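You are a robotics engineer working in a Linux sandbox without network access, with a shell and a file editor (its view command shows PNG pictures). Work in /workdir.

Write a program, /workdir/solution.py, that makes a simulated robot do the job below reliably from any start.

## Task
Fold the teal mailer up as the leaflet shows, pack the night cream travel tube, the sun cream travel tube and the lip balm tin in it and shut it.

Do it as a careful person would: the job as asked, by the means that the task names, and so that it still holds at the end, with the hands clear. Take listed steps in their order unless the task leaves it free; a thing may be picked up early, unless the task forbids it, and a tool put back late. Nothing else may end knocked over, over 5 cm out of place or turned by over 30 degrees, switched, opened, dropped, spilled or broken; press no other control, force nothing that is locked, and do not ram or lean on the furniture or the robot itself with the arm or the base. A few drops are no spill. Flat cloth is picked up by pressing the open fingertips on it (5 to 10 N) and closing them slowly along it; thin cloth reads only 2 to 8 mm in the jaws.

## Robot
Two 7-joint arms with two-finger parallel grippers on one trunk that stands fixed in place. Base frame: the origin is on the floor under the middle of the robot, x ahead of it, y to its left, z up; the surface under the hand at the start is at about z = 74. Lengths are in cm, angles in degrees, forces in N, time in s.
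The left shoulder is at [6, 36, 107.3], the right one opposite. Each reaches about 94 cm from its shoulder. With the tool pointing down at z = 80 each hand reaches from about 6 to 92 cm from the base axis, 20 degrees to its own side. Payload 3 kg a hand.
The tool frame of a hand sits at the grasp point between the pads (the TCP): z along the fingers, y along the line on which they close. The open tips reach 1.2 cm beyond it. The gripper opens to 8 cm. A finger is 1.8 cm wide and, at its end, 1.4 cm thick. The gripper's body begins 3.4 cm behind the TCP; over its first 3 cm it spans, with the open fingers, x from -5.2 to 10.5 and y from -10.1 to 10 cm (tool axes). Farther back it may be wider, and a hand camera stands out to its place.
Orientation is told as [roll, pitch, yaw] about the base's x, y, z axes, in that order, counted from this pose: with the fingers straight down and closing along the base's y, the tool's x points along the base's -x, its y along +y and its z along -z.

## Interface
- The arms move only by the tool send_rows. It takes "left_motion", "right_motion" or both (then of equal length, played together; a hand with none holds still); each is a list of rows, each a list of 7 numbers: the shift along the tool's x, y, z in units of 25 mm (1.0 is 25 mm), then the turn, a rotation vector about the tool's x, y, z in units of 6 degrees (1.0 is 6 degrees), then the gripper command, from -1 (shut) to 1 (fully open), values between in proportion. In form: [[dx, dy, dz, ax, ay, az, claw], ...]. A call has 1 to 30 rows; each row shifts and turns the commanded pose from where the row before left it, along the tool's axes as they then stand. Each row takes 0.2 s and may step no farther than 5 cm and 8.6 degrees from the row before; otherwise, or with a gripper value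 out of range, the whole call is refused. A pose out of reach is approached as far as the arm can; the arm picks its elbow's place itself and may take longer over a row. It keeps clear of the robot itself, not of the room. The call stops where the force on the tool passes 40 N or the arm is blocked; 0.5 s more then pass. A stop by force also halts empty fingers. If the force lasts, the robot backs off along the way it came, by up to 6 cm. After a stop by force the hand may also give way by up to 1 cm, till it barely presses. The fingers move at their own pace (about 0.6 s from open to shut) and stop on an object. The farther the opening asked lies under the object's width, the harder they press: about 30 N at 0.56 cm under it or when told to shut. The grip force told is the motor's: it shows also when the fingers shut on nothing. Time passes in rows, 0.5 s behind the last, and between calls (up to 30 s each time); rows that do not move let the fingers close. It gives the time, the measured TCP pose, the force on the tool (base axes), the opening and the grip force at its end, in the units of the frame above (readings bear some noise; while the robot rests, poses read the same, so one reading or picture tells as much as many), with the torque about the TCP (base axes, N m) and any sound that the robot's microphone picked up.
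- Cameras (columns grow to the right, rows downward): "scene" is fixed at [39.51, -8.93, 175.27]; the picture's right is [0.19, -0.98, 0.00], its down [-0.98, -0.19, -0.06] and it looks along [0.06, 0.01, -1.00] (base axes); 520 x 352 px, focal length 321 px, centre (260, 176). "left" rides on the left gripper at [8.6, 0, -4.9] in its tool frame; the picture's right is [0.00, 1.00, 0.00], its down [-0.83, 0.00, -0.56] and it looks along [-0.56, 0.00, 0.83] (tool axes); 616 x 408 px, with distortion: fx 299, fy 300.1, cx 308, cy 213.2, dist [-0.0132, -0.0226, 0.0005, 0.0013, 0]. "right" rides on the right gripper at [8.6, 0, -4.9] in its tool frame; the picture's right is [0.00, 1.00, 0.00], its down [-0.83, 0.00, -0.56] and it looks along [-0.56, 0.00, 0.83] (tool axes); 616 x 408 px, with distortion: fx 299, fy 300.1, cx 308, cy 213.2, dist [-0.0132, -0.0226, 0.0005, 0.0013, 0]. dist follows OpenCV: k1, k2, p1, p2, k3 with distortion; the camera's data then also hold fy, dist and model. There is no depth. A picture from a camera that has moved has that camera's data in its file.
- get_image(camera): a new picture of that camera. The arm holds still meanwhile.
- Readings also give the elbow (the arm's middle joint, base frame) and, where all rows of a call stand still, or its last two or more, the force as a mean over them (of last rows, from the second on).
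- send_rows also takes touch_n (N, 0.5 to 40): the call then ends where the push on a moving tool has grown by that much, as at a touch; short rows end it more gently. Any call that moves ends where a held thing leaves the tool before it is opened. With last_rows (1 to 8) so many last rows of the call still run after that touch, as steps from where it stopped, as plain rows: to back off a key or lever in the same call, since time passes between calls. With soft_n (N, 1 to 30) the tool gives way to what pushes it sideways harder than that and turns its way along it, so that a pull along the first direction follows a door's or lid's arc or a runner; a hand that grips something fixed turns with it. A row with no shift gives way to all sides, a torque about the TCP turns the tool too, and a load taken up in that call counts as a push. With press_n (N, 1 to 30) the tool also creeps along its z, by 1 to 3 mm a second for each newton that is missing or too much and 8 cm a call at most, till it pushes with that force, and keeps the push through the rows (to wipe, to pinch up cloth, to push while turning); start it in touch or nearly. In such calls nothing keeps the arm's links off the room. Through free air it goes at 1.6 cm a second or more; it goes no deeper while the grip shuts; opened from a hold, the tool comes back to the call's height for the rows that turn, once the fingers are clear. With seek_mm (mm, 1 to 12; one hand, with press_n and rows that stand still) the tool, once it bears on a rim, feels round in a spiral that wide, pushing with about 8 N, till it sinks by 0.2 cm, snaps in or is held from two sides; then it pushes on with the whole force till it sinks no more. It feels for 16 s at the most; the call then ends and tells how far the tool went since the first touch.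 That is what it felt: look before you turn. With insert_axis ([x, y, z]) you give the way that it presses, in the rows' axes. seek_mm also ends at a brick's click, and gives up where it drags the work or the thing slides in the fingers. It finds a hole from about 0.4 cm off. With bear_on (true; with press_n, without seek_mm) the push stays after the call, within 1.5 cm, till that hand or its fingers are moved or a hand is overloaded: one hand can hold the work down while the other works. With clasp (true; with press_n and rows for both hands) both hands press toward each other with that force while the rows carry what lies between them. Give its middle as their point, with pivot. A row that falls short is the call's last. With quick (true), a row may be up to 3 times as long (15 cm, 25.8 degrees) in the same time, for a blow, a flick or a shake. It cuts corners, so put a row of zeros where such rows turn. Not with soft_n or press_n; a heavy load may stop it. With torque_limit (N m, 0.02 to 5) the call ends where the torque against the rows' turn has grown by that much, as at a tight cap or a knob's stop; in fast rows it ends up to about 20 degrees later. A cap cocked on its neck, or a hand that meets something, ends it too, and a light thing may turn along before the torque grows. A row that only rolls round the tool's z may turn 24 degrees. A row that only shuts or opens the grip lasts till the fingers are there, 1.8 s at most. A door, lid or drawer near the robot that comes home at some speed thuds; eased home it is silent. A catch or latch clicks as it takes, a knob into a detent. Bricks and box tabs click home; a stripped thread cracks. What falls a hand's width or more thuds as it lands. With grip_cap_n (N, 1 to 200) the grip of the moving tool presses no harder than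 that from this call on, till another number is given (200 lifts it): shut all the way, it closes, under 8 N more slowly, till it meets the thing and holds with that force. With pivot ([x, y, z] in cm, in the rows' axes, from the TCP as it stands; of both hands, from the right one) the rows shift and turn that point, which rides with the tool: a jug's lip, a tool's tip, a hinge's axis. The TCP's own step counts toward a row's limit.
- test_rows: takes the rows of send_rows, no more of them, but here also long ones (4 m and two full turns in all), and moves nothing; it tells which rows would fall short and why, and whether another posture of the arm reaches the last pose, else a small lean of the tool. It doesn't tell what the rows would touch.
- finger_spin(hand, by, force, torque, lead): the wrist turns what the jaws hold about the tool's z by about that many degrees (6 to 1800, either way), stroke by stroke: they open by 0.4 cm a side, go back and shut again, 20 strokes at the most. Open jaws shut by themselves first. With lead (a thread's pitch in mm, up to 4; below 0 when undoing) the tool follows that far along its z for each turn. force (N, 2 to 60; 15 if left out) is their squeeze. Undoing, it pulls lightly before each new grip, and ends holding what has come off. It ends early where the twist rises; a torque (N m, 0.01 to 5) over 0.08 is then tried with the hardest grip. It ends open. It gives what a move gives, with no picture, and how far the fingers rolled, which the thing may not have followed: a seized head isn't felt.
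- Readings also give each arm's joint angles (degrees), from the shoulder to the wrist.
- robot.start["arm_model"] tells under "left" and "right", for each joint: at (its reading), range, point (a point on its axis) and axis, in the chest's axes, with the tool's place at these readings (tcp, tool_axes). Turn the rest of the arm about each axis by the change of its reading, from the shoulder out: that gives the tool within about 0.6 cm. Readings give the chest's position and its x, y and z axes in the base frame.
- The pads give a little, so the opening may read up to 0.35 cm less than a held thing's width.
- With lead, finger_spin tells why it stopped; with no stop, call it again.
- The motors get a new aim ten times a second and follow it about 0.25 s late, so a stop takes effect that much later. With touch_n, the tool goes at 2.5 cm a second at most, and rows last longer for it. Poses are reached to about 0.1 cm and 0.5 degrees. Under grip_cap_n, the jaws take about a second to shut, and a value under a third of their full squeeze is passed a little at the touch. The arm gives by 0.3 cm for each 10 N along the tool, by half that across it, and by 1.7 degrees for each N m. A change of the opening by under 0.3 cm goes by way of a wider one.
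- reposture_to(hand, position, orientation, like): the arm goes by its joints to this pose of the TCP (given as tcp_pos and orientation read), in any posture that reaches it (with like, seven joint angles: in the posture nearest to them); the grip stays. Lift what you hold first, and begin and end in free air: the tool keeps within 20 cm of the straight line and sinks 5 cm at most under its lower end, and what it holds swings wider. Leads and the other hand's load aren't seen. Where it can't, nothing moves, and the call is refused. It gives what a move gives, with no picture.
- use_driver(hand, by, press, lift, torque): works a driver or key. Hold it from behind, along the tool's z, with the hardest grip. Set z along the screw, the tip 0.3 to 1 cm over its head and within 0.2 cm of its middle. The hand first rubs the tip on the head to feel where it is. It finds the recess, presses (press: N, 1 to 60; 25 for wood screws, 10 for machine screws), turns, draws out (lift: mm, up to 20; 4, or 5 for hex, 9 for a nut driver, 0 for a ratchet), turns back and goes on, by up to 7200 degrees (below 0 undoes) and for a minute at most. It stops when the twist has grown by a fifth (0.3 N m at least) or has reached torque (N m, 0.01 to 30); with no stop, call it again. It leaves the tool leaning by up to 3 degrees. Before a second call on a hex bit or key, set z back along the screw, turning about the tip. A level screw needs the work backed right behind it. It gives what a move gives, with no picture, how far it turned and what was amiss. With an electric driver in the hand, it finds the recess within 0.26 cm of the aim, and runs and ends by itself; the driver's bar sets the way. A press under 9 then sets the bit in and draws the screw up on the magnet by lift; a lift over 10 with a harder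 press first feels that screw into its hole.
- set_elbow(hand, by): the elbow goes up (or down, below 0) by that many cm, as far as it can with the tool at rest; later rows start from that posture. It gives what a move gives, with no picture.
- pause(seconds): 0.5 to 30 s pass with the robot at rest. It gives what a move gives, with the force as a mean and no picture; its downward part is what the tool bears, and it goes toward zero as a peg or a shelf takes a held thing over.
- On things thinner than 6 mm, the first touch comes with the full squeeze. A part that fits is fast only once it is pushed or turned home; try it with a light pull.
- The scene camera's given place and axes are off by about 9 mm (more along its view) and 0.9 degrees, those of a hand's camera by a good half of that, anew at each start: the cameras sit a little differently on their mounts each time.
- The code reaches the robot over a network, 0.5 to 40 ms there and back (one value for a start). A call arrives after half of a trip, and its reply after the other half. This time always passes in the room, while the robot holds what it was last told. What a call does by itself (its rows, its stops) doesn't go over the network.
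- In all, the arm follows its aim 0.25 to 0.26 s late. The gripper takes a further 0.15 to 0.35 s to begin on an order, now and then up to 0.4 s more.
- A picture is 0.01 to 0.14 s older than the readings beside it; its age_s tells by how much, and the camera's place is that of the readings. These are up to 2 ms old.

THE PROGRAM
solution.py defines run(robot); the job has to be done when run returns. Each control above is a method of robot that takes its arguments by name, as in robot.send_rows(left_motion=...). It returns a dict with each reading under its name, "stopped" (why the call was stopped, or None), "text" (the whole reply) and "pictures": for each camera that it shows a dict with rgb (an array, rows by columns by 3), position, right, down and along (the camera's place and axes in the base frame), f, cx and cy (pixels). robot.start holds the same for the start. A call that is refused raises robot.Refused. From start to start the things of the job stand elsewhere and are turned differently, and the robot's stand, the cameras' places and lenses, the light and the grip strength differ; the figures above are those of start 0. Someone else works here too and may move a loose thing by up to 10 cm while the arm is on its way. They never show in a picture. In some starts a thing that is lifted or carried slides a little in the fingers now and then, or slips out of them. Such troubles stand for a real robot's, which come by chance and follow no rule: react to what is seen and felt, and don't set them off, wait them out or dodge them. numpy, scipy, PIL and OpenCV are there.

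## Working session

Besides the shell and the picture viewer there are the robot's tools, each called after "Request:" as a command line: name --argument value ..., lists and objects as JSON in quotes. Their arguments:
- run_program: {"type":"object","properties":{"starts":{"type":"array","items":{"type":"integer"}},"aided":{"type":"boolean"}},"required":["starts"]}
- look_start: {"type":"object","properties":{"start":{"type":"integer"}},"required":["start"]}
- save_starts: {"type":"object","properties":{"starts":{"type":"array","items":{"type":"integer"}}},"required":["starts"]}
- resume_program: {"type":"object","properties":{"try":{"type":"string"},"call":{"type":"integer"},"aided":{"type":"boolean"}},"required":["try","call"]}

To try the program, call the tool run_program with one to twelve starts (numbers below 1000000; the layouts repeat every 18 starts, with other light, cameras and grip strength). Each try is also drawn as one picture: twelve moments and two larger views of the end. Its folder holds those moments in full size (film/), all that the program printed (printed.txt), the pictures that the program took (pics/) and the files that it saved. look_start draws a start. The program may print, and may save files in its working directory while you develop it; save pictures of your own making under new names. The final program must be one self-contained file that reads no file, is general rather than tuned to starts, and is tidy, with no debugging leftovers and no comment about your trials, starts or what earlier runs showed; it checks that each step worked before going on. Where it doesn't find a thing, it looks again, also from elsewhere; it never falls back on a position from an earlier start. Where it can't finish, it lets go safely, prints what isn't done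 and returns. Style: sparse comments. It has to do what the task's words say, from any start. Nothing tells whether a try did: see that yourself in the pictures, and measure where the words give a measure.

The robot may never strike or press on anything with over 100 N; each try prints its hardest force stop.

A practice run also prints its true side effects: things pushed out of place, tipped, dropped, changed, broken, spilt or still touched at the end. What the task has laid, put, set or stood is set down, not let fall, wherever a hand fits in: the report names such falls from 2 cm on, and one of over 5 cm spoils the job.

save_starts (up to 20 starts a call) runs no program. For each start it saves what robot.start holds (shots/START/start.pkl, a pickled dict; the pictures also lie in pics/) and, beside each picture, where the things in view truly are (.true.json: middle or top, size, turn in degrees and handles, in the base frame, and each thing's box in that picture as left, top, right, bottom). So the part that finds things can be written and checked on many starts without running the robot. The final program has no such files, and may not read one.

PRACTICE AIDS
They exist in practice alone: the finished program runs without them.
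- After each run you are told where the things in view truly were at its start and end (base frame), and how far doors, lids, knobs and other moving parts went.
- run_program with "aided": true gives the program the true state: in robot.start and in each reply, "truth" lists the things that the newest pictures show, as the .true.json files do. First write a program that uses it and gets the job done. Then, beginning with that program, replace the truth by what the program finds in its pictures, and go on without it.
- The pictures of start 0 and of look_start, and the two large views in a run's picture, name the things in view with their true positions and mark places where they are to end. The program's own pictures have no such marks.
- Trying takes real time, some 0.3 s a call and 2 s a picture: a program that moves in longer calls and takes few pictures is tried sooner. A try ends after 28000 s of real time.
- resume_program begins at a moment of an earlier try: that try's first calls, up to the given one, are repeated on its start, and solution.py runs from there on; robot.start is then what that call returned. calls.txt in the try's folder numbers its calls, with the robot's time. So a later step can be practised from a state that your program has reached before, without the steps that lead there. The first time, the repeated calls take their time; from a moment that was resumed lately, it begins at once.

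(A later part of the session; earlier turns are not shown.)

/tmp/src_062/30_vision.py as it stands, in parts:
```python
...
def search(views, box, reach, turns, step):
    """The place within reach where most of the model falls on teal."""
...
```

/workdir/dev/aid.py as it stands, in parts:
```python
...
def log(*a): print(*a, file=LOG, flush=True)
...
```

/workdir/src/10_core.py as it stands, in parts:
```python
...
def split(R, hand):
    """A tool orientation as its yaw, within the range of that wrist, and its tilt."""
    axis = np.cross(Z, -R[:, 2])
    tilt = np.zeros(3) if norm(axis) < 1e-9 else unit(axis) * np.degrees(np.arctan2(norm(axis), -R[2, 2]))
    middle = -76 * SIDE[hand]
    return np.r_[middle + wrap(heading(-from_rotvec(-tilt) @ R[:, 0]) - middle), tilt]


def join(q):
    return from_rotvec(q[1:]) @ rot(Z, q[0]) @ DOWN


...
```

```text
truly, at the end (base frame, cm): teal mailer right wall top middle [55.0, -8.9, 79.7], turned to 87.3 degrees (shut 90.0, open 0.0); teal mailer left wall top middle [54.7, 9.1, 79.7], turned to 88.5 degrees (shut 90.0, open 0.0); teal mailer right outer wall middle [55.0, -9.3, 76.9], turned to 89.5 degrees (shut 90.0, open 0.0); teal mailer right lid wing middle [55.0, -7.9, 77.5], turned to 96.0 degrees (shut 90.0, open 0.0); teal mailer right inner wall middle [55.0, -8.6, 77.0], turned to 92.0 degrees (shut 90.0, open 0.0); teal mailer left outer wall middle [54.7, 9.4, 76.9], turned to 89.5 degrees (shut 90.0, open 0.0); teal mailer left lid wing middle [54.7, 8.1, 77.5], turned to 95.2 degrees (shut 90.0, open 0.0); teal mailer left inner wall middle [54.7, 8.7, 77.0], turned to 90.7 degrees (shut 90.0, open 0.0); teal mailer lid middle [54.9, 0.1, 79.5], turned to 90.3 degrees (shut 90.0, open 0.0); teal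 mailer front wall middle [49.2, 0.0, 76.9], turned to 89.0 degrees (shut 90.0, open 0.0); teal mailer back wall middle [60.5, 0.2, 76.9], turned to 91.4 degrees (shut 90.0, open 0.0)
truly, parts that move: teal mailer right front ear turns from 90 (shut) to 0 (open) degrees: -0 at the start, -0 to 167.1 on the way, 89.5 at the end; teal mailer right inner wall turns from 90 (shut) to 0 (open) degrees: 0 at the start, 0 to 110.5 on the way, 92 at the end; teal mailer right wall top turns from 90 (shut) to 0 (open) degrees: 0 at the start, -0.1 to 98.9 on the way, 87.3 at the end; teal mailer right outer wall turns from 90 (shut) to 0 (open) degrees: -0 at the start, -0 to 90.6 on the way, 89.5 at the end; teal mailer left inner wall turns from 90 (shut) to 0 (open) degrees: 0 at the start, 0 to 110.6 on the way, 90.7 at the end; teal mailer left wall top turns from 90 (shut) to 0 (open) degrees: 0 at the start, 0 to 92 on the way, 88.5 at the end; teal mailer front wall turns from 90 (shut) to 0 (open) degrees: 0 at the start, 0 to 131.8 on the way, 89 at the end; teal mailer right back ear turns from 90 (shut) to 0 (open) degrees: 0 at the start, 0 to 91.4 on the way, 89.5 at the end
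The mailer is folded, packed and shut.

start 39: the program ran to its end; ended at 723 s after 364 calls; force stops 0; side effects: none; picture: runs/067_start39/film.png
truly, at the start (base frame, cm): teal mailer middle [56.0, -6.2, 74.1], turned -8.0 degrees; night cream travel tube middle [53.3, 35.4, 74.8], turned -70.0 degrees; teal mailer inside top [56.0, -5.8, 74.3], turned -8.0 degrees; sun cream travel tube middle [50.7, -24.9, 74.8], turned -126.0 degrees; lip balm tin middle [45.1, -36.6, 74.9], turned 125.0 degrees; teal mailer left lid wing middle [48.3, 11.9, 74.1], turned to 0.0 degrees (shut 90.0, open 0.0); teal mailer tuck flap middle [59.6, 18.1, 74.1], turned to -0.0 degrees (shut 90.0, open 0.0); teal mailer lid middle [58.4, 10.3, 74.1], turned to -0.0 degrees (shut 90.0, open 0.0); teal mailer left back ear middle [45.8, 3.7, 74.1], turned to 0.0 degrees (shut 90.0, open 0.0); teal mailer back wall middle [57.2, 2.2, 74.1], turned to -0.0 degrees (shut 90.0, open 0.0); teal mailer front wall middle [54.8, -14.4, 74.1], turned to 0.0 degrees (shut 90.0, open 0.0); teal mailer right front ear middle [66.1, -16.0, 74.1], turned to -0.0 degrees (shut 90.0, open 0.0); teal mailer right lid wing middle [68.5, 8.9, 74.1], turned to 0.0 degrees (shut 90.0, open 0.0); teal mailer left front ear middle [43.4, -12.7, 74.1], turned to -0.0 degrees (shut 90.0, open 0.0); teal mailer left outer wall middle [44.0, -4.4, 74.1], turned to -0.0 degrees (shut 90.0, open 0.0); teal mailer left wall top middle [41.0, -3.9, 74.1], turned to 0.0 degrees (shut 90.0, open 0.0)
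truly, at the end (base frame, cm): teal mailer right wall top middle [55.3, -8.7, 79.7], turned to 89.4 degrees (shut 90.0, open 0.0); teal mailer left wall top middle [54.4, 9.3, 79.7], turned to 89.1 degrees (shut 90.0, open 0.0); teal mailer right outer wall middle [55.3, -9.0, 76.9], turned to 89.5 degrees (shut 90.0, open 0.0); teal mailer right lid wing middle [55.2, -7.7, 77.6], turned to 95.1 degrees (shut 90.0, open 0.0); teal mailer right inner wall middle [55.3, -8.3, 77.0], turned to 89.9 degrees (shut 90.0, open 0.0); teal mailer left outer wall middle [54.4, 9.6, 76.9], turned to 89.5 degrees (shut 90.0, open 0.0); teal mailer left lid wing middle [54.4, 8.3, 77.6], turned to 95.6 degrees (shut 90.0, open 0.0); teal mailer left inner wall middle [54.4, 8.9, 77.0], turned to 90.1 degrees (shut 90.0, open 0.0); teal mailer lid middle [54.9, 0.3, 79.6], turned to 89.5 degrees (shut 90.0, open 0.0); teal mailer front wall middle [49.2, 0.0, 76.9], turned to 89.0 degrees (shut 90.0, open 0.0); teal mailer back wall middle [60.4, 0.6, 76.9], turned to 91.4 degrees (shut 90.0, open 0.0)
truly, parts that move: teal mailer left lid wing turns from 90 (shut) to 0 (open) degrees: 0 at the start, -0.2 to 172 on the way, 95.6 at the end; teal mailer tuck flap turns from 90 (shut) to 0 (open) degrees: -0 at the start, -0 to 120.8 on the way, 90 at the end; teal mailer lid turns from 90 (shut) to 0 (open) degrees: -0 at the start, -2 to 89.5 on the way, 89.5 at the end; teal mailer left back ear turns from 90 (shut) to 0 (open) degrees: 0 at the start, 0 to 90.1 on the way, 89.5 at the end; teal mailer back wall turns from 90 (shut) to 0 (open) degrees: -0 at the start, -0.3 to 114.2 on the way, 91.4 at the end; teal mailer front wall turns from 90 (shut) to 0 (open) degrees: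 0 at the start, 0 to 134.5 on the way, 89 at the end; teal mailer right front ear turns from 90 (shut) to 0 (open) degrees: -0 at the start, -0.6 to 163.5 on the way, 89.5 at the end; teal mailer right lid wing turns from 90 (shut) to 0 (open) degrees: 0 at the start, 0 to 172 on the way, 95.1 at the end
The mailer is folded, packed and shut.

start 42: the program ran to its end; ended at 787 s after 392 calls; force stops 0; side effects: none; picture: runs/067_start42/film.png
truly, at the start (base frame, cm): teal mailer middle [52.6, 17.1, 74.1], turned 157.0 degrees; night cream travel tube middle [47.0, 39.4, 74.8], turned -109.0 degrees; teal mailer inside top [52.4, 16.7, 74.3], turned 157.0 degrees; sun cream travel tube middle [51.7, -14.6, 74.8], turned -123.0 degrees; lip balm tin middle [40.2, -14.0, 74.9], turned -132.0 degrees; teal mailer right front ear middle [45.2, 29.1, 74.1], turned to -0.0 degrees (shut 90.0, open 0.0); teal mailer left lid wing middle [55.5, -2.3, 74.1], turned to 0.0 degrees (shut 90.0, open 0.0); teal mailer front wall middle [55.8, 24.8, 74.1], turned to 0.0 degrees (shut 90.0, open 0.0); teal mailer tuck flap middle [43.1, -5.6, 74.1], turned to -0.0 degrees (shut 90.0, open 0.0); teal mailer right outer wall middle [41.4, 21.7, 74.1], turned to -0.0 degrees (shut 90.0, open 0.0); teal mailer right wall top middle [38.6, 22.9, 74.1], turned to -0.0 degrees (shut 90.0, open 0.0); teal mailer left back ear middle [60.0, 5.0, 74.1], turned to 0.0 degrees (shut 90.0, open 0.0); teal mailer lid middle [46.2, 1.7, 74.1], turned to -0.0 degrees (shut 90.0, open 0.0); teal mailer right inner wall middle [35.8, 24.1, 74.1], turned to -0.0 degrees (shut 90.0, open 0.0); teal mailer back wall middle [49.4, 9.3, 74.1], turned to -0.0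 degrees (shut 90.0, open 0.0); teal mailer left front ear middle [66.4, 20.2, 74.1], turned to -0.0 degrees (shut 90.0, open 0.0)
truly, at the end (base frame, cm): teal mailer middle [53.7, 0.6, 74.1], turned -90.0 degrees; teal mailer left wall top middle [53.7, 9.6, 79.7], turned to 89.7 degrees (shut 90.0, open 0.0); teal mailer right wall top middle [53.8, -8.4, 79.7], turned to 89.5 degrees (shut 90.0, open 0.0); teal mailer left outer wall middle [53.7, 9.9, 76.9], turned to 89.5 degrees (shut 90.0, open 0.0); teal mailer right outer wall middle [53.8, -8.8, 76.9], turned to 89.5 degrees (shut 90.0, open 0.0); teal mailer left lid wing middle [53.6, 8.6, 77.5], turned to 95.3 degrees (shut 90.0, open 0.0); teal mailer left inner wall middle [53.7, 9.2, 77.0], turned to 89.6 degrees (shut 90.0, open 0.0); teal mailer right lid wing middle [53.7, -7.5, 77.5], turned to 94.7 degrees (shut 90.0, open 0.0); teal mailer right inner wall middle [53.8, -8.1, 77.0], turned to 89.8 degrees (shut 90.0, open 0.0); teal mailer lid middle [53.8, 0.6, 79.5], turned to 89.9 degrees (shut 90.0, open 0.0); teal mailer front wall middle [48.0, 0.5, 76.9], turned to 89.0 degrees (shut 90.0, open 0.0); teal mailer back wall middle [59.3, 0.6, 76.9], turned to 91.4 degrees (shut 90.0, open 0.0)
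truly, parts that move: teal mailer right front ear turns from 90 (shut) to 0 (open) degrees: -0 at the start, -0.7 to 166.4 on the way, 89.5 at the end; teal mailer left lid wing turns from 90 (shut) to 0 (open) degrees: 0 at the start, -6.8 to 172 on the way, 95.3 at the end; teal mailer front wall turns from 90 (shut) to 0 (open) degrees: 0 at the start, 0 to 134.6 on the way, 89 at the end; teal mailer tuck flap turns from 90 (shut) to 0 (open) degrees: -0 at the start, -0 to 119.8 on the way, 89.6 at the end; teal mailer right outer wall turns from 90 (shut) to 0 (open) degrees: -0 at the start, -0 to 90.5 on the way, 89.5 at the end; teal mailer right wall top turns from 90 (shut) to 0 (open) degrees: -0 at the start, -0 to 99 on the way, 89.5 at the end; teal mailer left back ear turns from 90 (shut) to 0 (open) degrees: 0 at the start, 0 to 90.1 on the way, 89.5 at the end; teal mailer lid turns from 90 (shut) to 0 (open) degrees: -0 at the start, -1.4 to 89.9 on the way, 89.9 at the end
The mailer is folded, packed and shut.

start 45: the program ran to its end; ended at 748 s after 378 calls; force stops 0; side effects: none; picture: runs/067_start45/film.png
truly, at the start (base frame, cm): teal mailer middle [53.3, 2.2, 74.1], turned -68.0 degrees; night cream travel tube middle [66.6, 26.1, 74.8], turned -108.0 degrees; teal mailer inside top [53.6, 2.4, 74.3], turned -68.0 degrees; sun cream travel tube middle [61.1, -31.1, 74.8], turned -68.0 degrees; lip balm tin middle [64.9, -21.7, 74.9], turned -180.0 degrees; teal mailer left back ear middle [56.7, 15.9, 74.1], turned to 0.0 degrees (shut 90.0, open 0.0); teal mailer left lid wing middle [65.0, 17.9, 74.1], turned to 0.0 degrees (shut 90.0, open 0.0); teal mailer right inner wall middle [60.0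, -14.7, 74.1], turned to 0.0 degrees (shut 90.0, open 0.0); teal mailer left inner wall middle [46.5, 19.1, 74.1], turned to 0.0 degrees (shut 90.0, open 0.0); teal mailer left wall top middle [47.6, 16.3, 74.1], turned to 0.0 degrees (shut 90.0, open 0.0); teal mailer right front ear middle [49.9, -11.5, 74.1], turned to -0.0 degrees (shut 90.0, open 0.0); teal mailer right wall top middle [58.9, -11.9, 74.1], turned to 0.0 degrees (shut 90.0, open 0.0); teal mailer left outer wall middle [48.8, 13.5, 74.1], turned to -0.0 degrees (shut 90.0, open 0.0); teal mailer right outer wall middle [57.8, -9.0, 74.1], turned to -0.0 degrees (shut 90.0, open 0.0); teal mailer lid middle [68.7, 8.4, 74.1], turned to -0.0 degrees (shut 90.0, open 0.0); teal mailer back wall middle [61.1, 5.4, 74.1], turned to -0.0 degrees (shut 90.0, open 0.0)
truly, at the end (base frame, cm): teal mailer right wall top middle [53.5, -9.2, 79.7], turned to 87.9 degrees (shut 90.0, open 0.0); teal mailer left wall top middle [53.3, 8.8, 79.7], turned to 88.9 degrees (shut 90.0, open 0.0); teal mailer right outer wall middle [53.5, -9.6, 76.9], turned to 89.5 degrees (shut 90.0, open 0.0); teal mailer right lid wing middle [53.4, -8.3, 77.6], turned to 94.8 degrees (shut 90.0, open 0.0); teal mailer right inner wall middle [53.5, -8.9, 77.0], turned to 91.4 degrees (shut 90.0, open 0.0); teal mailer left outer wall middle [53.3, 9.1, 76.9], turned to 89.5 degrees (shut 90.0, open 0.0); teal mailer left lid wing middle [53.2, 7.8, 77.6], turned to 94.9 degrees (shut 90.0, open 0.0); teal mailer left inner wall middle [53.3, 8.4, 77.0], turned to 90.3 degrees (shut 90.0, open 0.0); teal mailer lid middle [53.4, -0.2, 79.6], turned to 89.4 degrees (shut 90.0, open 0.0); teal mailer front wall middle [47.7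, -0.3, 76.9], turned to 89.0 degrees (shut 90.0, open 0.0); teal mailer back wall middle [59.0, -0.2, 76.9], turned to 91.4 degrees (shut 90.0, open 0.0)
truly, parts that move: teal mailer left back ear turns from 90 (shut) to 0 (open) degrees: 0 at the start, 0 to 90.2 on the way, 89.5 at the end; teal mailer left lid wing turns from 90 (shut) to 0 (open) degrees: 0 at the start, 0 to 172 on the way, 94.9 at the end; teal mailer right inner wall turns from 90 (shut) to 0 (open) degrees: 0 at the start, 0 to 109.9 on the way, 91.4 at the end; teal mailer left inner wall turns from 90 (shut) to 0 (open) degrees: 0 at the start, 0 to 109.9 on the way, 90.3 at the end; teal mailer left wall top turns from 90 (shut) to 0 (open) degrees: 0 at the start, 0 to 93.5 on the way, 88.9 at the end; teal mailer right front ear turns from 90 (shut) to 0 (open) degrees: -0 at the start, -0 to 166.1 on the way, 89.5 at the end; teal mailer right wall top turns from 90 (shut) to 0 (open) degrees: 0 at the start, 0 to 99.2 on the way, 87.9 at the end; teal mailer left outer wall turns from 90 (shut) to 0 (open) degrees: -0 at the start, -0.2 to 90.5 on the way, 89.5 at the end
The mailer is folded, packed and shut.

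start 46: the program ran to its end; ended at 802 s after 406 calls; force stops 0; side effects: none; picture: runs/067_start46/film.png
truly, at the start (base frame, cm): teal mailer middle [52.9, -13.6, 74.1], turned -13.0 degrees; night cream travel tube middle [59.5, 15.6, 74.8], turned -112.0 degrees; teal mailer inside top [53.0, -13.2, 74.3], turned -13.0 degrees; sun cream travel tube middle [48.1, -29.6, 74.8], turned -81.0 degrees; lip balm tin middle [63.2, -42.8, 74.9], turned 177.0 degrees; teal mailer lid middle [56.6, 2.6, 74.1], turned to -0.0 degrees (shut 90.0, open 0.0); teal mailer tuck flap middle [58.4, 10.3, 74.1], turned to -0.0 degrees (shut 90.0, open 0.0); teal mailer right lid wing middle [66.6, 0.5, 74.1], turned to 0.0 degrees (shut 90.0, open 0.0); teal mailer back wall middle [54.8, -5.4, 74.1], turned to -0.0 degrees (shut 90.0, open 0.0); teal mailer right back ear middle [65.9, -8.1, 74.1], turned to 0.0 degrees (shut 90.0, open 0.0); teal mailer left lid wing middle [46.7, 5.0, 74.1], turned to 0.0 degrees (shut 90.0, open 0.0); teal mailer right front ear middle [62.2, -24.2, 74.1], turned to -0.0 degrees (shut 90.0, open 0.0); teal mailer front wall middle [51.0, -21.8, 74.1], turned to 0.0 degrees (shut 90.0, open 0.0); teal mailer left back ear middle [43.6, -3.0, 74.1], turned to 0.0 degrees (shut 90.0, open 0.0); teal mailer right outer wall middle [64.7, -16.3, 74.1], turned to -0.0 degrees (shut 90.0, open 0.0); teal mailer right wall top middle [67.7, -17.0, 74.1], turned to 0.0 degrees (shut 90.0, open 0.0)
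truly, at the end (base frame, cm): teal mailer right wall top middle [54.0, -8.2, 79.7], turned to 88.0 degrees (shut 90.0, open 0.0); teal mailer left wall top middle [53.8, 9.8, 79.7], turned to 87.8 degrees (shut 90.0, open 0.0); teal mailer right outer wall middle [54.1, -8.6, 76.9], turned to 89.5 degrees (shut 90.0, open 0.0); teal mailer left outer wall middle [53.8, 10.1, 76.9], turned to 89.5 degrees (shut 90.0, open 0.0); teal mailer right lid wing middle [54.0, -7.3, 77.6], turned to 94.8 degrees (shut 90.0, open 0.0); teal mailer left lid wing middle [53.7, 8.8, 77.6], turned to 94.8 degrees (shut 90.0, open 0.0); teal mailer right inner wall middle [54.0, -7.9, 77.0], turned to 91.2 degrees (shut 90.0, open 0.0); teal mailer left inner wall middle [53.8, 9.4, 77.0], turned to 91.4 degrees (shut 90.0, open 0.0); teal mailer lid middle [53.9, 0.8, 79.6], turned to 89.3 degrees (shut 90.0, open 0.0); teal mailer front wall middle [48.2, 0.7, 76.9], turned to 89.0 degrees (shut 90.0, open 0.0); teal mailer back wall middle [59.5, 0.9, 76.9], turned to 91.4 degrees (shut 90.0, open 0.0)
truly, parts that move: teal mailer lid turns from 90 (shut) to 0 (open) degrees: -0 at the start, -1.4 to 89.3 on the way, 89.3 at the end; teal mailer tuck flap turns from 90 (shut) to 0 (open) degrees: -0 at the start, -0 to 118.8 on the way, 90.3 at the end; teal mailer right lid wing turns from 90 (shut) to 0 (open) degrees: 0 at the start, 0 to 172 on the way, 94.8 at the end; teal mailer back wall turns from 90 (shut) to 0 (open) degrees: -0 at the start, -0.2 to 114.4 on the way, 91.4 at the end; teal mailer right back ear turns from 90 (shut) to 0 (open) degrees: 0 at the start, 0 to 91.4 on the way, 89.5 at the end; teal mailer left lid wing turns from 90 (shut) to 0 (open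) degrees: 0 at the start, 0 to 172 on the way, 94.8 at the end; teal mailer right front ear turns from 90 (shut) to 0 (open) degrees: -0 at the start, -1.3 to 166.3 on the way, 89.5 at the end; teal mailer front wall turns from 90 (shut) to 0 (open) degrees: 0 at the start, 0 to 134.9 on the way, 89 at the end
Trouble with packing the lip balm tin: the lip balm tin is not in the fingers
The mailer is folded, packed and shut.

start 47: the program ran to its end; ended at 768 s after 393 calls; force stops 0; side effects: none; picture: runs/067_start47/film.png
truly, at the start (base frame, cm): teal mailer middle [59.4, -3.1, 74.1], turned 35.0 degrees; night cream travel tube middle [66.4, 30.7, 74.8], turned -110.0 degrees; teal mailer inside top [59.2, -2.8, 74.3], turned 35.0 degrees; sun cream travel tube middle [52.1, -34.6, 74.8], turned -108.0 degrees; lip balm tin middle [76.5, -19.4, 74.9], turned -125.0 degrees; teal mailer left front ear middle [54.8, -16.5, 74.1], turned to -0.0 degrees (shut 90.0, open 0.0); teal mailer right lid wing middle [58.1, 16.5, 74.1], turned to 0.0 degrees (shut 90.0, open 0.0); teal mailer tuck flap middle [45.3, 16.9, 74.1], turned to -0.0 degrees (shut 90.0, open 0.0); teal mailer left wall top middle [47.0, -11.9, 74.1], turned to 0.0 degrees (shut 90.0, open 0.0); teal mailer left inner wall middle [44.5, -13.6, 74.1], turned to 0.0 degrees (shut 90.0, open 0.0); teal mailer left outer wall middle [49.5, -10.1, 74.1], turned to -0.0 degrees (shut 90.0, open 0.0); teal mailer lid middle [49.8, 10.5, 74.1], turned to -0.0 degrees (shut 90.0, open 0.0); teal mailer front wall middle [64.2, -9.9, 74.1], turned to 0.0 degrees (shut 90.0, open 0.0); teal mailer right back ear middle [64.0, 10.3, 74.1], turned to 0.0 degrees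 (shut 90.0, open 0.0); teal mailer back wall middle [54.5, 3.8, 74.1], turned to -0.0 degrees (shut 90.0, open 0.0); teal mailer left back ear middle [45.3, -3.0, 74.1], turned to 0.0 degrees (shut 90.0, open 0.0)
truly, at the end (base frame, cm): teal mailer left wall top middle [54.9, 9.0, 79.7], turned to 89.0 degrees (shut 90.0, open 0.0); teal mailer right wall top middle [54.9, -9.0, 79.7], turned to 89.7 degrees (shut 90.0, open 0.0); teal mailer left outer wall middle [54.9, 9.3, 76.9], turned to 89.5 degrees (shut 90.0, open 0.0); teal mailer right outer wall middle [54.9, -9.4, 76.9], turned to 89.5 degrees (shut 90.0, open 0.0); teal mailer left lid wing middle [54.8, 8.0, 77.5], turned to 95.1 degrees (shut 90.0, open 0.0); teal mailer left inner wall middle [54.9, 8.6, 77.0], turned to 90.3 degrees (shut 90.0, open 0.0); teal mailer right lid wing middle [54.9, -8.0, 77.5], turned to 96.0 degrees (shut 90.0, open 0.0); teal mailer right inner wall middle [54.9, -8.7, 77.0], turned to 89.6 degrees (shut 90.0, open 0.0); teal mailer lid middle [54.9, 0.0, 79.5], turned to 89.7 degrees (shut 90.0, open 0.0); teal mailer front wall middle [49.2, -0.1, 76.9], turned to 89.0 degrees (shut 90.0, open 0.0); teal mailer back wall middle [60.5, 0.0, 76.9], turned to 91.4 degrees (shut 90.0, open 0.0)
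truly, parts that move: teal mailer left front ear turns from 90 (shut) to 0 (open) degrees: -0 at the start, -1.4 to 165.6 on the way, 89.5 at the end; teal mailer right lid wing turns from 90 (shut) to 0 (open) degrees: 0 at the start, 0 to 172 on the way, 96 at the end; teal mailer tuck flap turns from 90 (shut) to 0 (open) degrees: -0 at the start, -0.1 to 118.9 on the way, 89.8 at the end; teal mailer left wall top turns from 90 (shut) to 0 (open) degrees: 0 at the start, -0.7 to 99.4 on the way, 89 at the end; teal mailer left inner wall turns from 90 (shut) to 0 (open) degrees: 0 at the start, -0.9 to 110.8 on the way, 90.3 at the end; teal mailer left outer wall turns from 90 (shut) to 0 (open) degrees: -0 at the start, -0.1 to 90.5 on the way, 89.5 at the end; teal mailer lid turns from 90 (shut) to 0 (open) degrees: -0 at the start, -1.2 to 89.7 on the way, 89.7 at the end; teal mailer front wall turns from 90 (shut) to 0 (open) degrees: 0 at the start, 0 to 135.1 on the way, 89 at the end
The mailer is folded, packed and shut.

start 48: the program ran to its end; ended at 717 s after 355 calls; force stops 0; side effects: none; picture: runs/067_start48/film.png
truly, at the start (base frame, cm): teal mailer middle [55.5, -6.1, 74.1], turned -40.0 degrees; night cream travel tube middle [56.7, 30.5, 74.8], turned -50.0 degrees; teal mailer inside top [55.8, -5.8, 74.3], turned -40.0 degrees; sun cream travel tube middle [59.4, -28.4, 74.8], turned -99.0 degrees; lip balm tin middle [58.0, -37.9, 74.9], turned -2.0 degrees; teal mailer left lid wing middle [58.5, 13.2, 74.1], turned to 0.0 degrees (shut 90.0, open 0.0); teal mailer right front ear middle [58.9, -19.9, 74.1], turned to -0.0 degrees (shut 90.0, open 0.0); teal mailer lid middle [66.3, 6.6,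 74.1], turned to -0.0 degrees (shut 90.0, open 0.0); teal mailer left back ear middle [52.1, 7.6, 74.1], turned to 0.0 degrees (shut 90.0, open 0.0); teal mailer right inner wall middle [69.4, -17.9, 74.1], turned to 0.0 degrees (shut 90.0, open 0.0); teal mailer tuck flap middle [71.3, 12.6, 74.1], turned to -0.0 degrees (shut 90.0, open 0.0); teal mailer right wall top middle [67.1, -16.0, 74.1], turned to 0.0 degrees (shut 90.0, open 0.0); teal mailer back wall middle [60.9, 0.3, 74.1], turned to -0.0 degrees (shut 90.0, open 0.0); teal mailer right outer wall middle [64.7, -14.0, 74.1], turned to -0.0 degrees (shut 90.0, open 0.0); teal mailer left outer wall middle [46.3, 1.7, 74.1], turned to -0.0 degrees (shut 90.0, open 0.0); teal mailer left wall top middle [43.9, 3.7, 74.1], turned to 0.0 degrees (shut 90.0, open 0.0)
truly, at the end (base frame, cm): teal mailer right wall top middle [54.1, -8.6, 79.7], turned to 87.4 degrees (shut 90.0, open 0.0); teal mailer left wall top middle [54.2, 9.5, 79.7], turned to 89.4 degrees (shut 90.0, open 0.0); teal mailer right outer wall middle [54.1, -8.9, 76.9], turned to 89.5 degrees (shut 90.0, open 0.0); teal mailer right lid wing middle [54.0, -7.6, 77.5], turned to 94.7 degrees (shut 90.0, open 0.0); teal mailer left outer wall middle [54.2, 9.8, 76.9], turned to 89.5 degrees (shut 90.0, open 0.0); teal mailer right inner wall middle [54.1, -8.2, 77.0], turned to 91.8 degrees (shut 90.0, open 0.0); teal mailer left lid wing middle [54.1, 8.4, 77.5], turned to 95.7 degrees (shut 90.0, open 0.0); teal mailer left inner wall middle [54.2, 9.1, 77.0], turned to 89.8 degrees (shut 90.0, open 0.0); teal mailer lid middle [54.2, 0.4, 79.5], turned to 90.2 degrees (shut 90.0, open 0.0); teal mailer front wall middle [48.4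, 0.5, 76.9], turned to 89.0 degrees (shut 90.0, open 0.0); teal mailer back wall middle [59.7, 0.4, 76.9], turned to 91.4 degrees (shut 90.0, open 0.0)
truly, parts that move: teal mailer left lid wing turns from 90 (shut) to 0 (open) degrees: 0 at the start, -5.4 to 172 on the way, 95.7 at the end; teal mailer right front ear turns from 90 (shut) to 0 (open) degrees: -0 at the start, -0.3 to 163.3 on the way, 89.5 at the end; teal mailer lid turns from 90 (shut) to 0 (open) degrees: -0 at the start, -2.7 to 90.2 on the way, 90.2 at the end; teal mailer left back ear turns from 90 (shut) to 0 (open) degrees: 0 at the start, 0 to 90.6 on the way, 89.5 at the end; teal mailer right inner wall turns from 90 (shut) to 0 (open) degrees: 0 at the start, 0 to 110.5 on the way, 91.8 at the end; teal mailer tuck flap turns from 90 (shut) to 0 (open) degrees: -0 at the start, -0 to 120.7 on the way, 89.4 at the end; teal mailer right wall top turns from 90 (shut) to 0 (open) degrees: 0 at the start, 0 to 89 on the way, 87.4 at the end; teal mailer back wall turns from 90 (shut) to 0 (open) degrees: -0 at the start, -0.2 to 114.2 on the way, 91.4 at the end
The mailer is folded, packed and shut.
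```

```bash
cd /workdir; dev/L 067 20 '' 220 | tail -32; echo; dev/L 067 32 '' 230 | sed -n '/== the right wing/,$p' | head -60
```

```text
== clearing the night cream tube away t=29
[20] night at [56.8 28.3] -160 like0.96 err[0.2 -0.] -0
[23] night gripped w2.94 fz-0.5 inhand[0.1 -0. 1.2] tilt98
[24] night parked w2.94 fz0.3 inhand[0. -0.1 1.2] tilt98
[27] night at [55.7 37.1] -178 like0.97 err[0.3 0.] 1
[30] look [56.8 -0.3] -131.3 fit1.00 mis0.009 err[0.1 0.] -0.3
== clearing the sun cream tube away t=50
[32] sun c at [51.4 -27.3] 162 like0.96 err[0.5 -0.1] -0
[35] sun c gripped w2.95 fz0.1 inhand[0. 0. 0.9] tilt97
[36] sun c parked w2.95 fz-0.8 inhand[0.1 -0. 0.9] tilt97
[39] sun c at [55.3 -37.2] 179 like0.96 err[0.4 -0.] 0
[42] look [56.9 -0.3] -131.3 fit1.00 mis0.008 err[0.2 -0.] -0.3
[42] sun c at [54.7 -35.8] 171 like0.86 err[-0.4 1.3] -8
== the front wall t=69
== pushing the blank to the table edge t=69
 push to [49.23 0. 74.] -90.0 {'left': (-18.3, 5.17, 93, 273), 'right': (12.75, 17.8, 0, 0)}
[57] look [49.2 -0.] -90.1 fit1.00 mis0.003 err[0. -0.] -0.1
[57] night at [55.1 35.6] -173 like0.84 err[-0.5 -1.4] 6
[61] pressed l:[-0.1 0.6 0.8] f[-4.9 -2.4 17.4] w8.01 M[49.2, -0.1, 74.1],-90.0,0 
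[63] under l:[-0.1 0.6 0.8] f[-1.9 -0.8 16.5] w8.01 r:[-0.1 -10.9 -2.2] f[-1.4 -0.1 -0.7] w3.95 M[49.2, -0.1, 74.1],-90.0,0 
[64] front begun l:[-0.1 0.7 0.8] f[-1.9 0.1 16.2] w8.01 r:[-0.1 -10.5 1.4] f[0.3 -2.8 -3.] w3.95 M[49.2, -0.1, 74.1],-90.0,0 F=30
[65] front over l:[-0.1 0.7 0.8] f[-0.9 0.3 17.6] w8.01 r:[-0.1 -3.1 3.] f[0. -1.4 5.] w3.95 M[49.2, -0.1, 74.1],-90.0,0 F=135
[71] look [49.3 -0.1] -90.0 fit0.99 mis0.003 err[0.1 -0.] -0.0 F=68/68
== the back wall t=128
== moving the mailer t=128
[75] dragged l:[-0.1 -5.8 2.8] f[0.3 -1.7 7.5] w0.25 M[54.6, 2.1, 74.1],-155.0,0 F=91
[76] led l:[0.1 -6.5 2.7] f[1.6 0.8 3.6] w0.25 M[54.4, 2.0, 74.2],-155.0,0 F=75
[77] let go l:[-0. -6.4 2.6] f[1.1 -0.6 -0.1] w4.04 M[55.2, 0.5, 74.4],-155.0,2 F=75
[82] look [69.5 16.7] -113.2 fit0.05 mis0.464 err[14.2 -8.5] -23.2 TILT55 F=-15/58
[85] look [71.8 36.4] -11.7 fit0.06 mis0.586 err[27.6 11.2] -11.7 TILT63 F=33/58
[88] look [72.6 47.1] -68.7 fit0.09 mis1.047 err[14.8 31.4] 111.3 TILT56 F=105/58
GIVE UP the mailer does not look as it should

== the right wing t=703
[362] hold l:[-0.6 -5.5 2.5] f[-0.5 -2.8 11.] w0.29 M[52.7, 0.6, 74.2],-90.0,0 F=90 B=88 lfe=90 rfe=90 lbe=90 lo=90 lt=88 li=91 ro=90 rt=82 ri=97
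[367] wing pinched l:[-0.6 -5.4 2.5] f[-2.4 -1.2 9.1] w0.29 r:[5.7 5.8 11.6] f[1.5 1. 1.5] w0.58 M[52.7, 0.7, 74.2],-90.0,0 F=90 lfe=90 rfe=90 rbe=90 lo=90 lt=88 li=91 rt=82 rw=172
[371] led l:[-0.6 -5.6 2.5] f[-0.6 0.2 -0.5] w0.29 M[52.6, 0.7, 74.2],-90.0,0 F=90 B=89 lfe=90 rfe=90 lbe=90 lo=90 lt=88 li=91 ro=90 rt=82 ri=97
[372] let go l:[-0.6 -5.6 2.5] f[0.2 0.1 -0.1] w3.98 M[52.6, 0.7, 74.1],-90.0,0 F=90 B=89 lfe=90 rfe=90 lbe=90 lo=90 lt=88 li=91 ro=90 rt=82 ri=97
[376] look [52.6 0.9] -90.2 fit0.70 mis0.023 err[0. 0.2] -0.2 rw=87/95 L=9/nan
== the lid t=740
== moving the mailer t=740
[380] dragged l:[0.1 -5.8 3.3] f[0.7 -0.4 -0.6] w0.26 M[54.2, -0.4, 74.2],-90.0,0 F=90 B=89 lfe=90 rfe=90 lbe=90 lo=90 lt=88 li=91 ro=90 rt=82 ri=97
[381] led l:[0.1 -5.8 3.3] f[0. 1.1 1.] w0.26 M[54.3, -0.4, 74.2],-90.0,0 F=90 B=89 lfe=90 rfe=90 lbe=90 lo=90 lt=88 li=91 ro=90 rt=82 ri=97
[382] let go l:[0.1 -5.8 3.3] f[0.4 -1. -0.4] w3.98 M[54.2, -0.4, 74.1],-90.0,0 F=90 B=89 lfe=90 rfe=90 lbe=90 lo=90 lt=88 li=91 ro=90 rt=82 ri=97
[386] look [54.3 -0.] -89.9 fit0.63 mis0.026 err[0.1 0.4] 0.1 rw=85/95 L=9/nan
[389] tuck held r:[5.5 3.9 17.7] f[0.2 0.1 -1.2] w0.00 M[54.4, 1.7, 74.1],-85.0,0 F=90 B=89 rfe=90 rbe=90 ro=90 rt=82 ri=97 lw=96 rw=95
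[390] tuck carried r:[5.5 -4.6 13.6] f[-0. -0.4 -0.4] w0.00 M[54.4, 1.7, 74.1],-85.0,0 F=90 B=89 rfe=90 rbe=90 ro=90 rt=82 ri=97 lw=96 rw=95
 (391) stopped in row 12 (left hand): FORCE at 40 N
!! trouble stopped in row 12 (left hand): FORCE 
[391] trouble l:[-2.1 7.8 14.9] f[0. 2.1 5.7] w7.96 r:[5.5 -4.6 13.6] f[0.2 0.5 0.2] w0.00 M[53.1, -1.9, 74.1],-89.0,0 F=90 B=89 T=-48 rfe=90 rbe=90 ro=90 rt=82 ri=97 lw=96 rw=95
 resync left [-0.16 -0.26 -0.2] [-0.1 -0. -0.1]
[405] look [53.1 -1.6] -89.0 fit0.66 mis0.018 err[0. 0.3] 0.0 L=9/-1 T=-28/-23
== the lid t=798
[408] tuck held r:[5.4 3.6 17.6] f[-0.6 -0.1 -0.6] w0.00 M[53.0, -0.3, 74.1],-83.0,0 F=90 B=89 T=-24 rfe=90 rbe=90 ro=90 rt=82 ri=97 lw=96 rw=95
[409] tuck carried r:[5.6 -4.5 13.6] f[-0.4 -0.4 0.1] w0.00 M[53.0, -0.3, 74.1],-83.0,0 F=90 B=89 T=-24 rfe=90 rbe=90 ro=90 rt=82 ri=97 lw=96 rw=95
 (410) stopped in row 13 (left hand): FORCE at 44 N
!! trouble stopped in row 13 (left hand): FORCE 
[410] trouble l:[-0.9 7. 13.] f[1.8 0.9 3.6] w8.01 r:[5.6 -4.5 13.6] f[0.4 1.4 -0.6] w0.00 M[53.3, -5.0, 75.7],-95.0,16 F=90 L=36 T=-87 rfe=90 lbe=90 lt=88 li=91 rt=82 ri=98 lw=96 rw=95
[424] look [53.7 -4.4] -97.8 fit0.65 mis0.033 err[-0. 0.4] 1.2 L=31/23 T=-60/-63
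== the lid t=842
[427] tuck held r:[5.5 -0.9 16.1] f[-0.5 -0.2 -0.7] w0.00 M[53.7, -4.8, 74.1],-99.0,0 F=90 B=89 L=23 T=-63 rfe=90 rbe=90 ro=90 rt=82 ri=98 lw=96 rw=95
 (428) right SHORT(row 29: joint 5, 7 at its end; short by 0.6 cm and 1.0 degrees) | q [46,-16,-30,139,-10,56,-68] [98,55,-66,156,164,103,-209]
[428] tuck carried r:[5.6 -3.6 14.2] f[-0.2 0.2 0.8] w0.00 M[56.0, -6.0, 74.1],-87.0,0 F=90 L=32 T=-63 rfe=90 rbe=90 lt=88 ro=90 rt=82 ri=98 lw=96 rw=95
 (429) stopped in row 14 (left hand): FORCE at 40 N
!! trouble stopped in row 14 (left hand): FORCE 
[429] trouble l:[-0.3 5.5 10.8] f[-0.7 -0.4 4.1] w8.00 r:[5.6 -3.6 14.3] f[-0.6 0.4 -0.5] w0.00 M[58.5, -7.8, 74.1],-92.0,0 F=90 B=90 L=49 T=-88 lfe=90 lbe=90 lo=90 lt=88 li=91 lw=96 rw=95
 (433) left SHORT(row 3: the arm is stretched; short by 1.0 cm and 0.0 degrees) | q [30,74,-9,28,35,114,-64] [98,55,-66,156,164,103,-209]
 (434) left SHORT(row 4: the arm is stretched; short by 1.0 cm and 0.0 degrees) | q [28,70,-5,26,33,119,-60] [98,55,-66,156,164,103,-209]
[443] look [58.5 -7.5] -92.1 fit0.48 mis0.052 err[0. 0.3] -0.1 L=42/32 T=-60/-60
GIVE UP the lid did not succeed
```

```bash
cd /workdir && Q=1 dev/L 067 '*' '!!|GIVE|DONE|FORCE|SHORT|ARMS|leant|force on' 170 | awk '/^##/{c=0} c++<10'; for d in runs/067_start*; do echo -n "$d: "; grep -E '^==' $d/log.txt | sed -E 's/^== //; s/ t=.*//; s/the //g; s/ cream tube//; s/ wall//;s/pushing blank to table edge/push/;s/clearing /c:/;s/ away//;s/moving mailer/mv/;s/packing /p:/;s/lip balm //' | tr '\n' ','; echo; done
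```

```text
## 067_start20 88 163.8 s get_image
 (17) stopped in row 15 (left hand): the force on the tool changed by as much as was asked; the commanded pose now lies on the row's line, as far along as the tool got
GIVE UP the mailer does not look as it should
## 067_start26 410 795.8 s get_image
 (17) stopped in row 13 (left hand): the force on the tool changed by as much as was asked; the commanded pose now lies on the row's line, as far along as the tool got
 (304) stopped in row 12 (right hand): the force on the tool changed by as much as was asked; the commanded pose now lies on the row's line, as far along as the tool got
!! trouble stopped in row 10 (left hand): the held thing left the tool; the comma
 (398) ARMS gap -0.0 fore l6 | q [39,55,-20,75,41,93,-78] [12,17,32,130,-31,32,69]
DONE t=796
## 067_start32 443 883.7 s get_image
 (17) stopped in row 16 (left hand): the force on the tool changed by as much as was asked; the commanded pose now lies on the row's line, as far along as the tool got
 (76) stopped in row 5 (left hand): FORCE at 40 N
 (391) stopped in row 12 (left hand): FORCE at 40 N
!! trouble stopped in row 12 (left hand): FORCE 
 (410) stopped in row 13 (left hand): FORCE at 44 N
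!! trouble stopped in row 13 (left hand): FORCE 
 (428) right SHORT(row 29: joint 5, 7 at its end; short by 0.6 cm and 1.0 degrees) | q [46,-16,-30,139,-10,56,-68] [98,55,-66,156,164,103,-209]
 (429) stopped in row 14 (left hand): FORCE at 40 N
!! trouble stopped in row 14 (left hand): FORCE 
## 067_start35 426 830.2 s get_image
 (17) stopped in row 14 (left hand): the force on the tool changed by as much as was asked; the commanded pose now lies on the row's line, as far along as the tool got
 (199) stopped in row 4 (left hand): FORCE at 40 N
!! trouble stopped in row 4 (left hand): FORCE a
DONE t=830
## 067_start36 374 751.9 s get_image
 (17) stopped in row 17 (left hand): the force on the tool changed by as much as was asked; the commanded pose now lies on the row's line, as far along as the tool got
 (60) right SHORT(row 19: the arm would meet the robot's body; short by 1.8 cm and 3.0 degrees) | q [37,-23,-22,146,-10,56,-68] [-83,-37,162,144,58,-1,27]
!! trouble stopped in row 8 (right hand): the held thing left the tool; the comma
 (307) stopped in row 12 (left hand): the force on the tool changed by as much as was asked; the commanded pose now lies on the row's line, as far along as the tool got
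DONE t=752
## 067_start37 362 727.9 s get_image
 (17) stopped in row 13 (left hand): FORCE at 40 N
 (178) stopped in row 6 (right hand): FORCE at 40 N
 (272) stopped in row 12 (right hand): the force on the tool changed by as much as was asked; the commanded pose now lies on the row's line, as far along as the tool got
DONE t=728
## 067_start39 364 722.5 s get_image
 (17) stopped in row 16 (left hand): the force on the tool changed by as much as was asked; the commanded pose now lies on the row's line, as far along as the tool got
 (276) stopped in row 12 (right hand): the force on the tool changed by as much as was asked; the commanded pose now lies on the row's line, as far along as the tool got
DONE t=722
## 067_start42 392 786.7 s get_image
 (17) stopped in row 16 (left hand): the force on the tool changed by as much as was asked; the commanded pose now lies on the row's line, as far along as the tool got
DONE t=786
## 067_start45 378 747.9 s get_image
 (17) stopped in row 14 (left hand): the force on the tool changed by as much as was asked; the commanded pose now lies on the row's line, as far along as the tool got
DONE t=748
## 067_start46 406 802.5 s get_image
 (17) stopped in row 15 (left hand): the force on the tool changed by as much as was asked; the commanded pose now lies on the row's line, as far along as the tool got
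!! trouble the lip balm tin is not in the fingers
 (339) stopped in row 12 (left hand): the force on the tool changed by as much as was asked; the commanded pose now lies on the row's line, as far along as the tool got
DONE t=802
## 067_start47 393 767.7 s get_image
 (17) stopped in row 17 (left hand): the force on the tool changed by as much as was asked; the commanded pose now lies on the row's line, as far along as the tool got
 (305) stopped in row 12 (right hand): the force on the tool changed by as much as was asked; the commanded pose now lies on the row's line, as far along as the tool got
DONE t=768
## 067_start48 355 717.2 s get_image
 (17) stopped in row 12 (left hand): the force on the tool changed by as much as was asked; the commanded pose now lies on the row's line, as far along as the tool got
 (266) stopped in row 12 (right hand): the force on the tool changed by as much as was asked; the commanded pose now lies on the row's line, as far along as the tool got
DONE t=717
runs/067_start20: c:night,c:sun,front,push,back,mv,
runs/067_start26: c:night,c:tin,c:sun,front,push,push,push,back,mv,left ears,mv,right ears,right side,loosening right side,left side,p:tin,p:sun,p:night,p:night,left wing,right wing,lid,
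runs/067_start32: c:night,c:sun,front,push,push,push,push,push,back,mv,left ears,mv,right ears,right side,loosening right side,left side,p:tin,p:sun,p:night,left wing,right wing,lid,mv,lid,lid,
runs/067_start35: c:night,c:tin,c:sun,front,push,push,push,push,back,mv,left ears,mv,right ears,right side,loosening right side,left side,p:tin,p:sun,p:night,left wing,right wing,lid,mv,
runs/067_start36: c:sun,c:night,front,push,back,mv,left ears,mv,right ears,right side,loosening right side,left side,p:tin,p:sun,p:sun,p:night,left wing,right wing,lid,
runs/067_start37: c:sun,c:tin,front,push,push,back,mv,left ears,mv,right ears,right side,loosening right side,left side,p:tin,p:sun,p:night,left wing,right wing,lid,
runs/067_start39: c:night,c:sun,front,push,push,back,mv,left ears,mv,right ears,right side,loosening right side,left side,p:tin,p:sun,p:night,left wing,right wing,lid,
runs/067_start42: c:night,c:sun,c:tin,front,push,push,push,back,mv,left ears,mv,right ears,right side,loosening right side,left side,p:tin,p:sun,p:night,left wing,right wing,lid,
runs/067_start45: c:sun,c:night,c:tin,front,push,back,mv,left ears,mv,right ears,right side,loosening right side,left side,p:tin,p:sun,p:night,left wing,right wing,lid,
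runs/067_start46: c:sun,c:night,front,push,push,back,mv,left ears,mv,right ears,right side,loosening right side,left side,p:tin,p:tin,p:sun,p:night,left wing,right wing,lid,
runs/067_start47: c:sun,c:night,c:tin,front,push,push,push,back,mv,left ears,mv,right ears,right side,loosening right side,left side,p:tin,p:sun,p:night,left wing,right wing,lid,
runs/067_start48: c:night,c:sun,front,push,back,mv,left ears,mv,right ears,right side,loosening right side,left side,p:tin,p:sun,p:night,left wing,right wing,lid,
```

View /workdir/runs/067_start20/film.png

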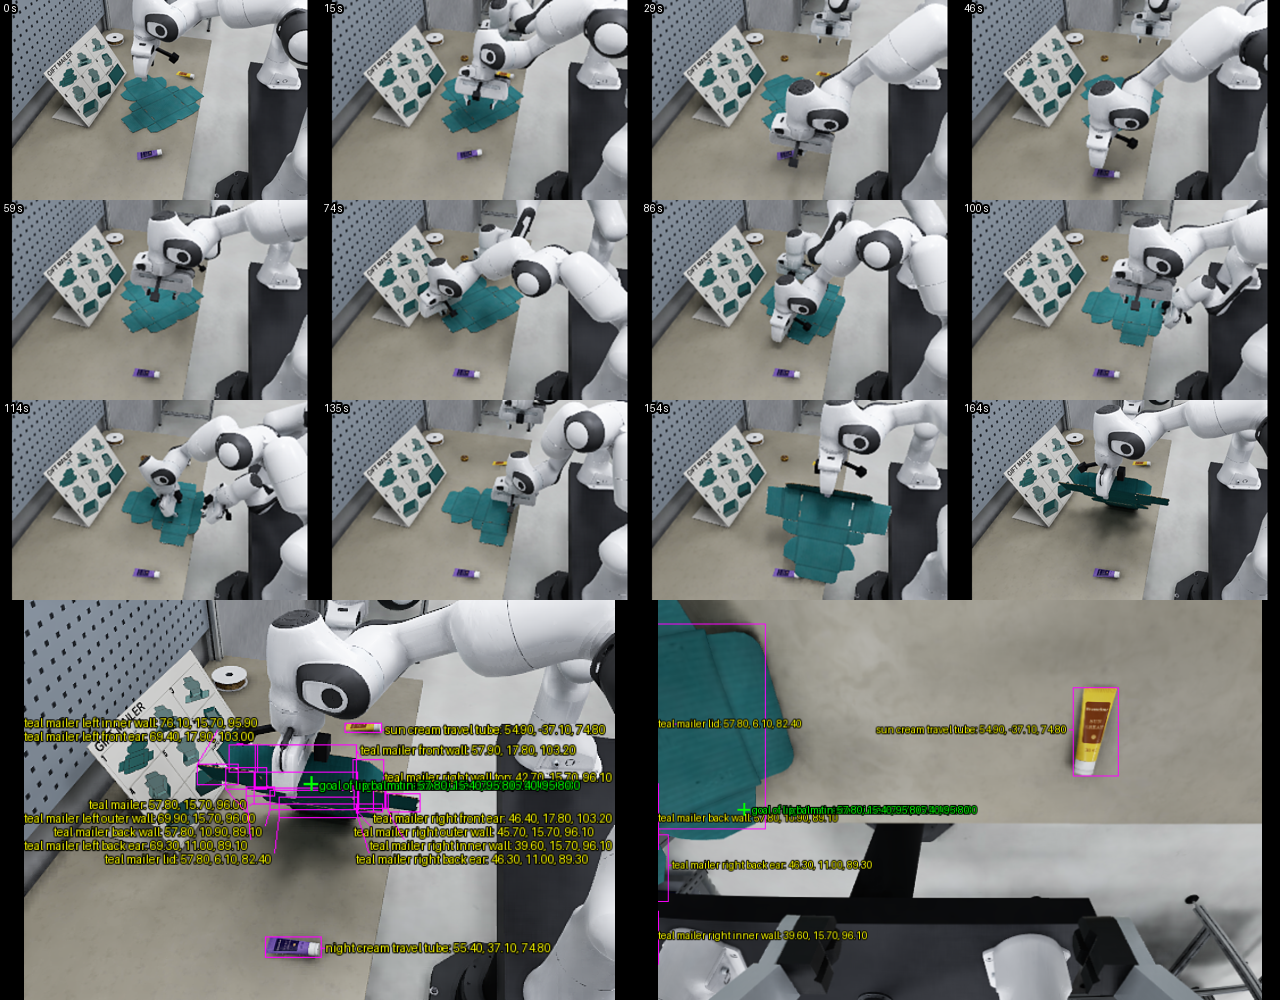

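```bash
cd /workdir && ls runs/067_start20/pics | tail -8; ls runs/067_start20/film; sed -n 72,82p runs/067_start20/calls.txt | cut -c1-200; for r in 064 065 066 067; do for d in runs/${r}_start*; do python3 - $d <<'EOF'
import sys,re
L=open(sys.argv[1]+'/log.txt').read().split('\n')
out=[]
for a,b in zip(L,L[1:]):
    if ' led ' in a and ' let go ' in b:
        m=[re.search(r'M\[([-\d.]+), ([-\d.]+), ([-\d.]+)\],([-\d.]+),(\d+)',x) for x in (a,b)]
        if all(m):
            d=((float(m[0][1])-float(m[1][1]))**2+(float(m[0][2])-float(m[1][2]))**2)**.5
            if d>.5: out.append(f"{a.split()[0]} {d:.1f} "+re.search(r'[lr]:\[[^]]*\] f\[[^]]*\] w\S+',a)[0])
g=re.findall(r'seat:pinched.* g([\d.]+)',' \n'.join(L))
if out: print(sys.argv[1],g[:1],out)
EOF
done; done
```

```text
106_left.json
106_left.png
107_right.json
107_right.png
110_left.json
110_left.png
111_right.json
111_right.png
00_0s.png
01_15s.png
02_29s.png
03_46s.png
04_59s.png
05_74s.png
06_86s.png
07_100s.png
08_114s.png
09_135s.png
10_154s.png
11_164s.png
72 132.4 s send_rows
73 133.5 s send_rows
74 135.2 s send_rows
75 139.4 s send_rows
76 140.7 s send_rows
77 142.3 s send_rows
78 143.6 s send_rows
79 146.9 s send_rows
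80 148.7 s reposture_to
81 148.8 s get_image
82 148.9 s get_image
runs/065_start22 ['31.1'] ['[107] 1.6 l:[ 0.1 -6.3  2.7] f[ 1.3 -1.4  5.1] w0.25', '[136] 1.7 l:[-0.1 -6.3  2.7] f[-0.6  0.3  1.8] w0.26']
runs/065_start24 ['27.7'] ['[103] 1.8 l:[-0.1 -6.2  2.7] f[ 0.7 -0.7  6.9] w0.26']
runs/065_start28 ['33.1'] ['[86] 1.7 l:[ 0.  -6.4  2.8] f[ 1.2 -1.3  7. ] w0.26']
runs/065_start29 ['20.2'] ['[113] 1.7 l:[-0.  -6.4  2.7] f[-0.4  0.5  3.9] w0.26']
runs/065_start30 ['30.1'] ['[105] 0.8 l:[ 0.1 -6.2  2.8] f[-1.5 -1.8  7.6] w0.29']
runs/066_start22 ['31.3'] ['[129] 1.7 l:[-0.1 -6.4  2.7] f[-1.2  0.2  4.7] w0.27']
runs/066_start31 ['33.8'] ['[153] 1.1 l:[ 0.1 -6.3  2.8] f[-1.5  0.1  5.7] w0.27']
runs/066_start33 ['29.9'] ['[91] 1.7 l:[ 0.  -6.3  2.7] f[ 0.8 -0.8  7.7] w0.25']
runs/067_start20 [] ['[76] 1.7 l:[ 0.1 -6.5  2.7] f[1.6 0.8 3.6] w0.25']
runs/067_start32 ['31.3'] ['[157] 0.5 l:[-0.  -6.7  2.8] f[ 1.1 -1.1  5.3] w0.30', '[227] 0.9 r:[-0.1 -5.8  2.8] f[-0.4  0.8 -3.6] w0.25']
runs/067_start35 ['40.9'] ['[133] 0.8 l:[ 0.  -6.3  2.6] f[0.1 1.6 1. ] w0.25', '[166] 1.7 l:[ 0.  -6.5  2.7] f[-2.7 -1.4  8.7] w0.21']
```

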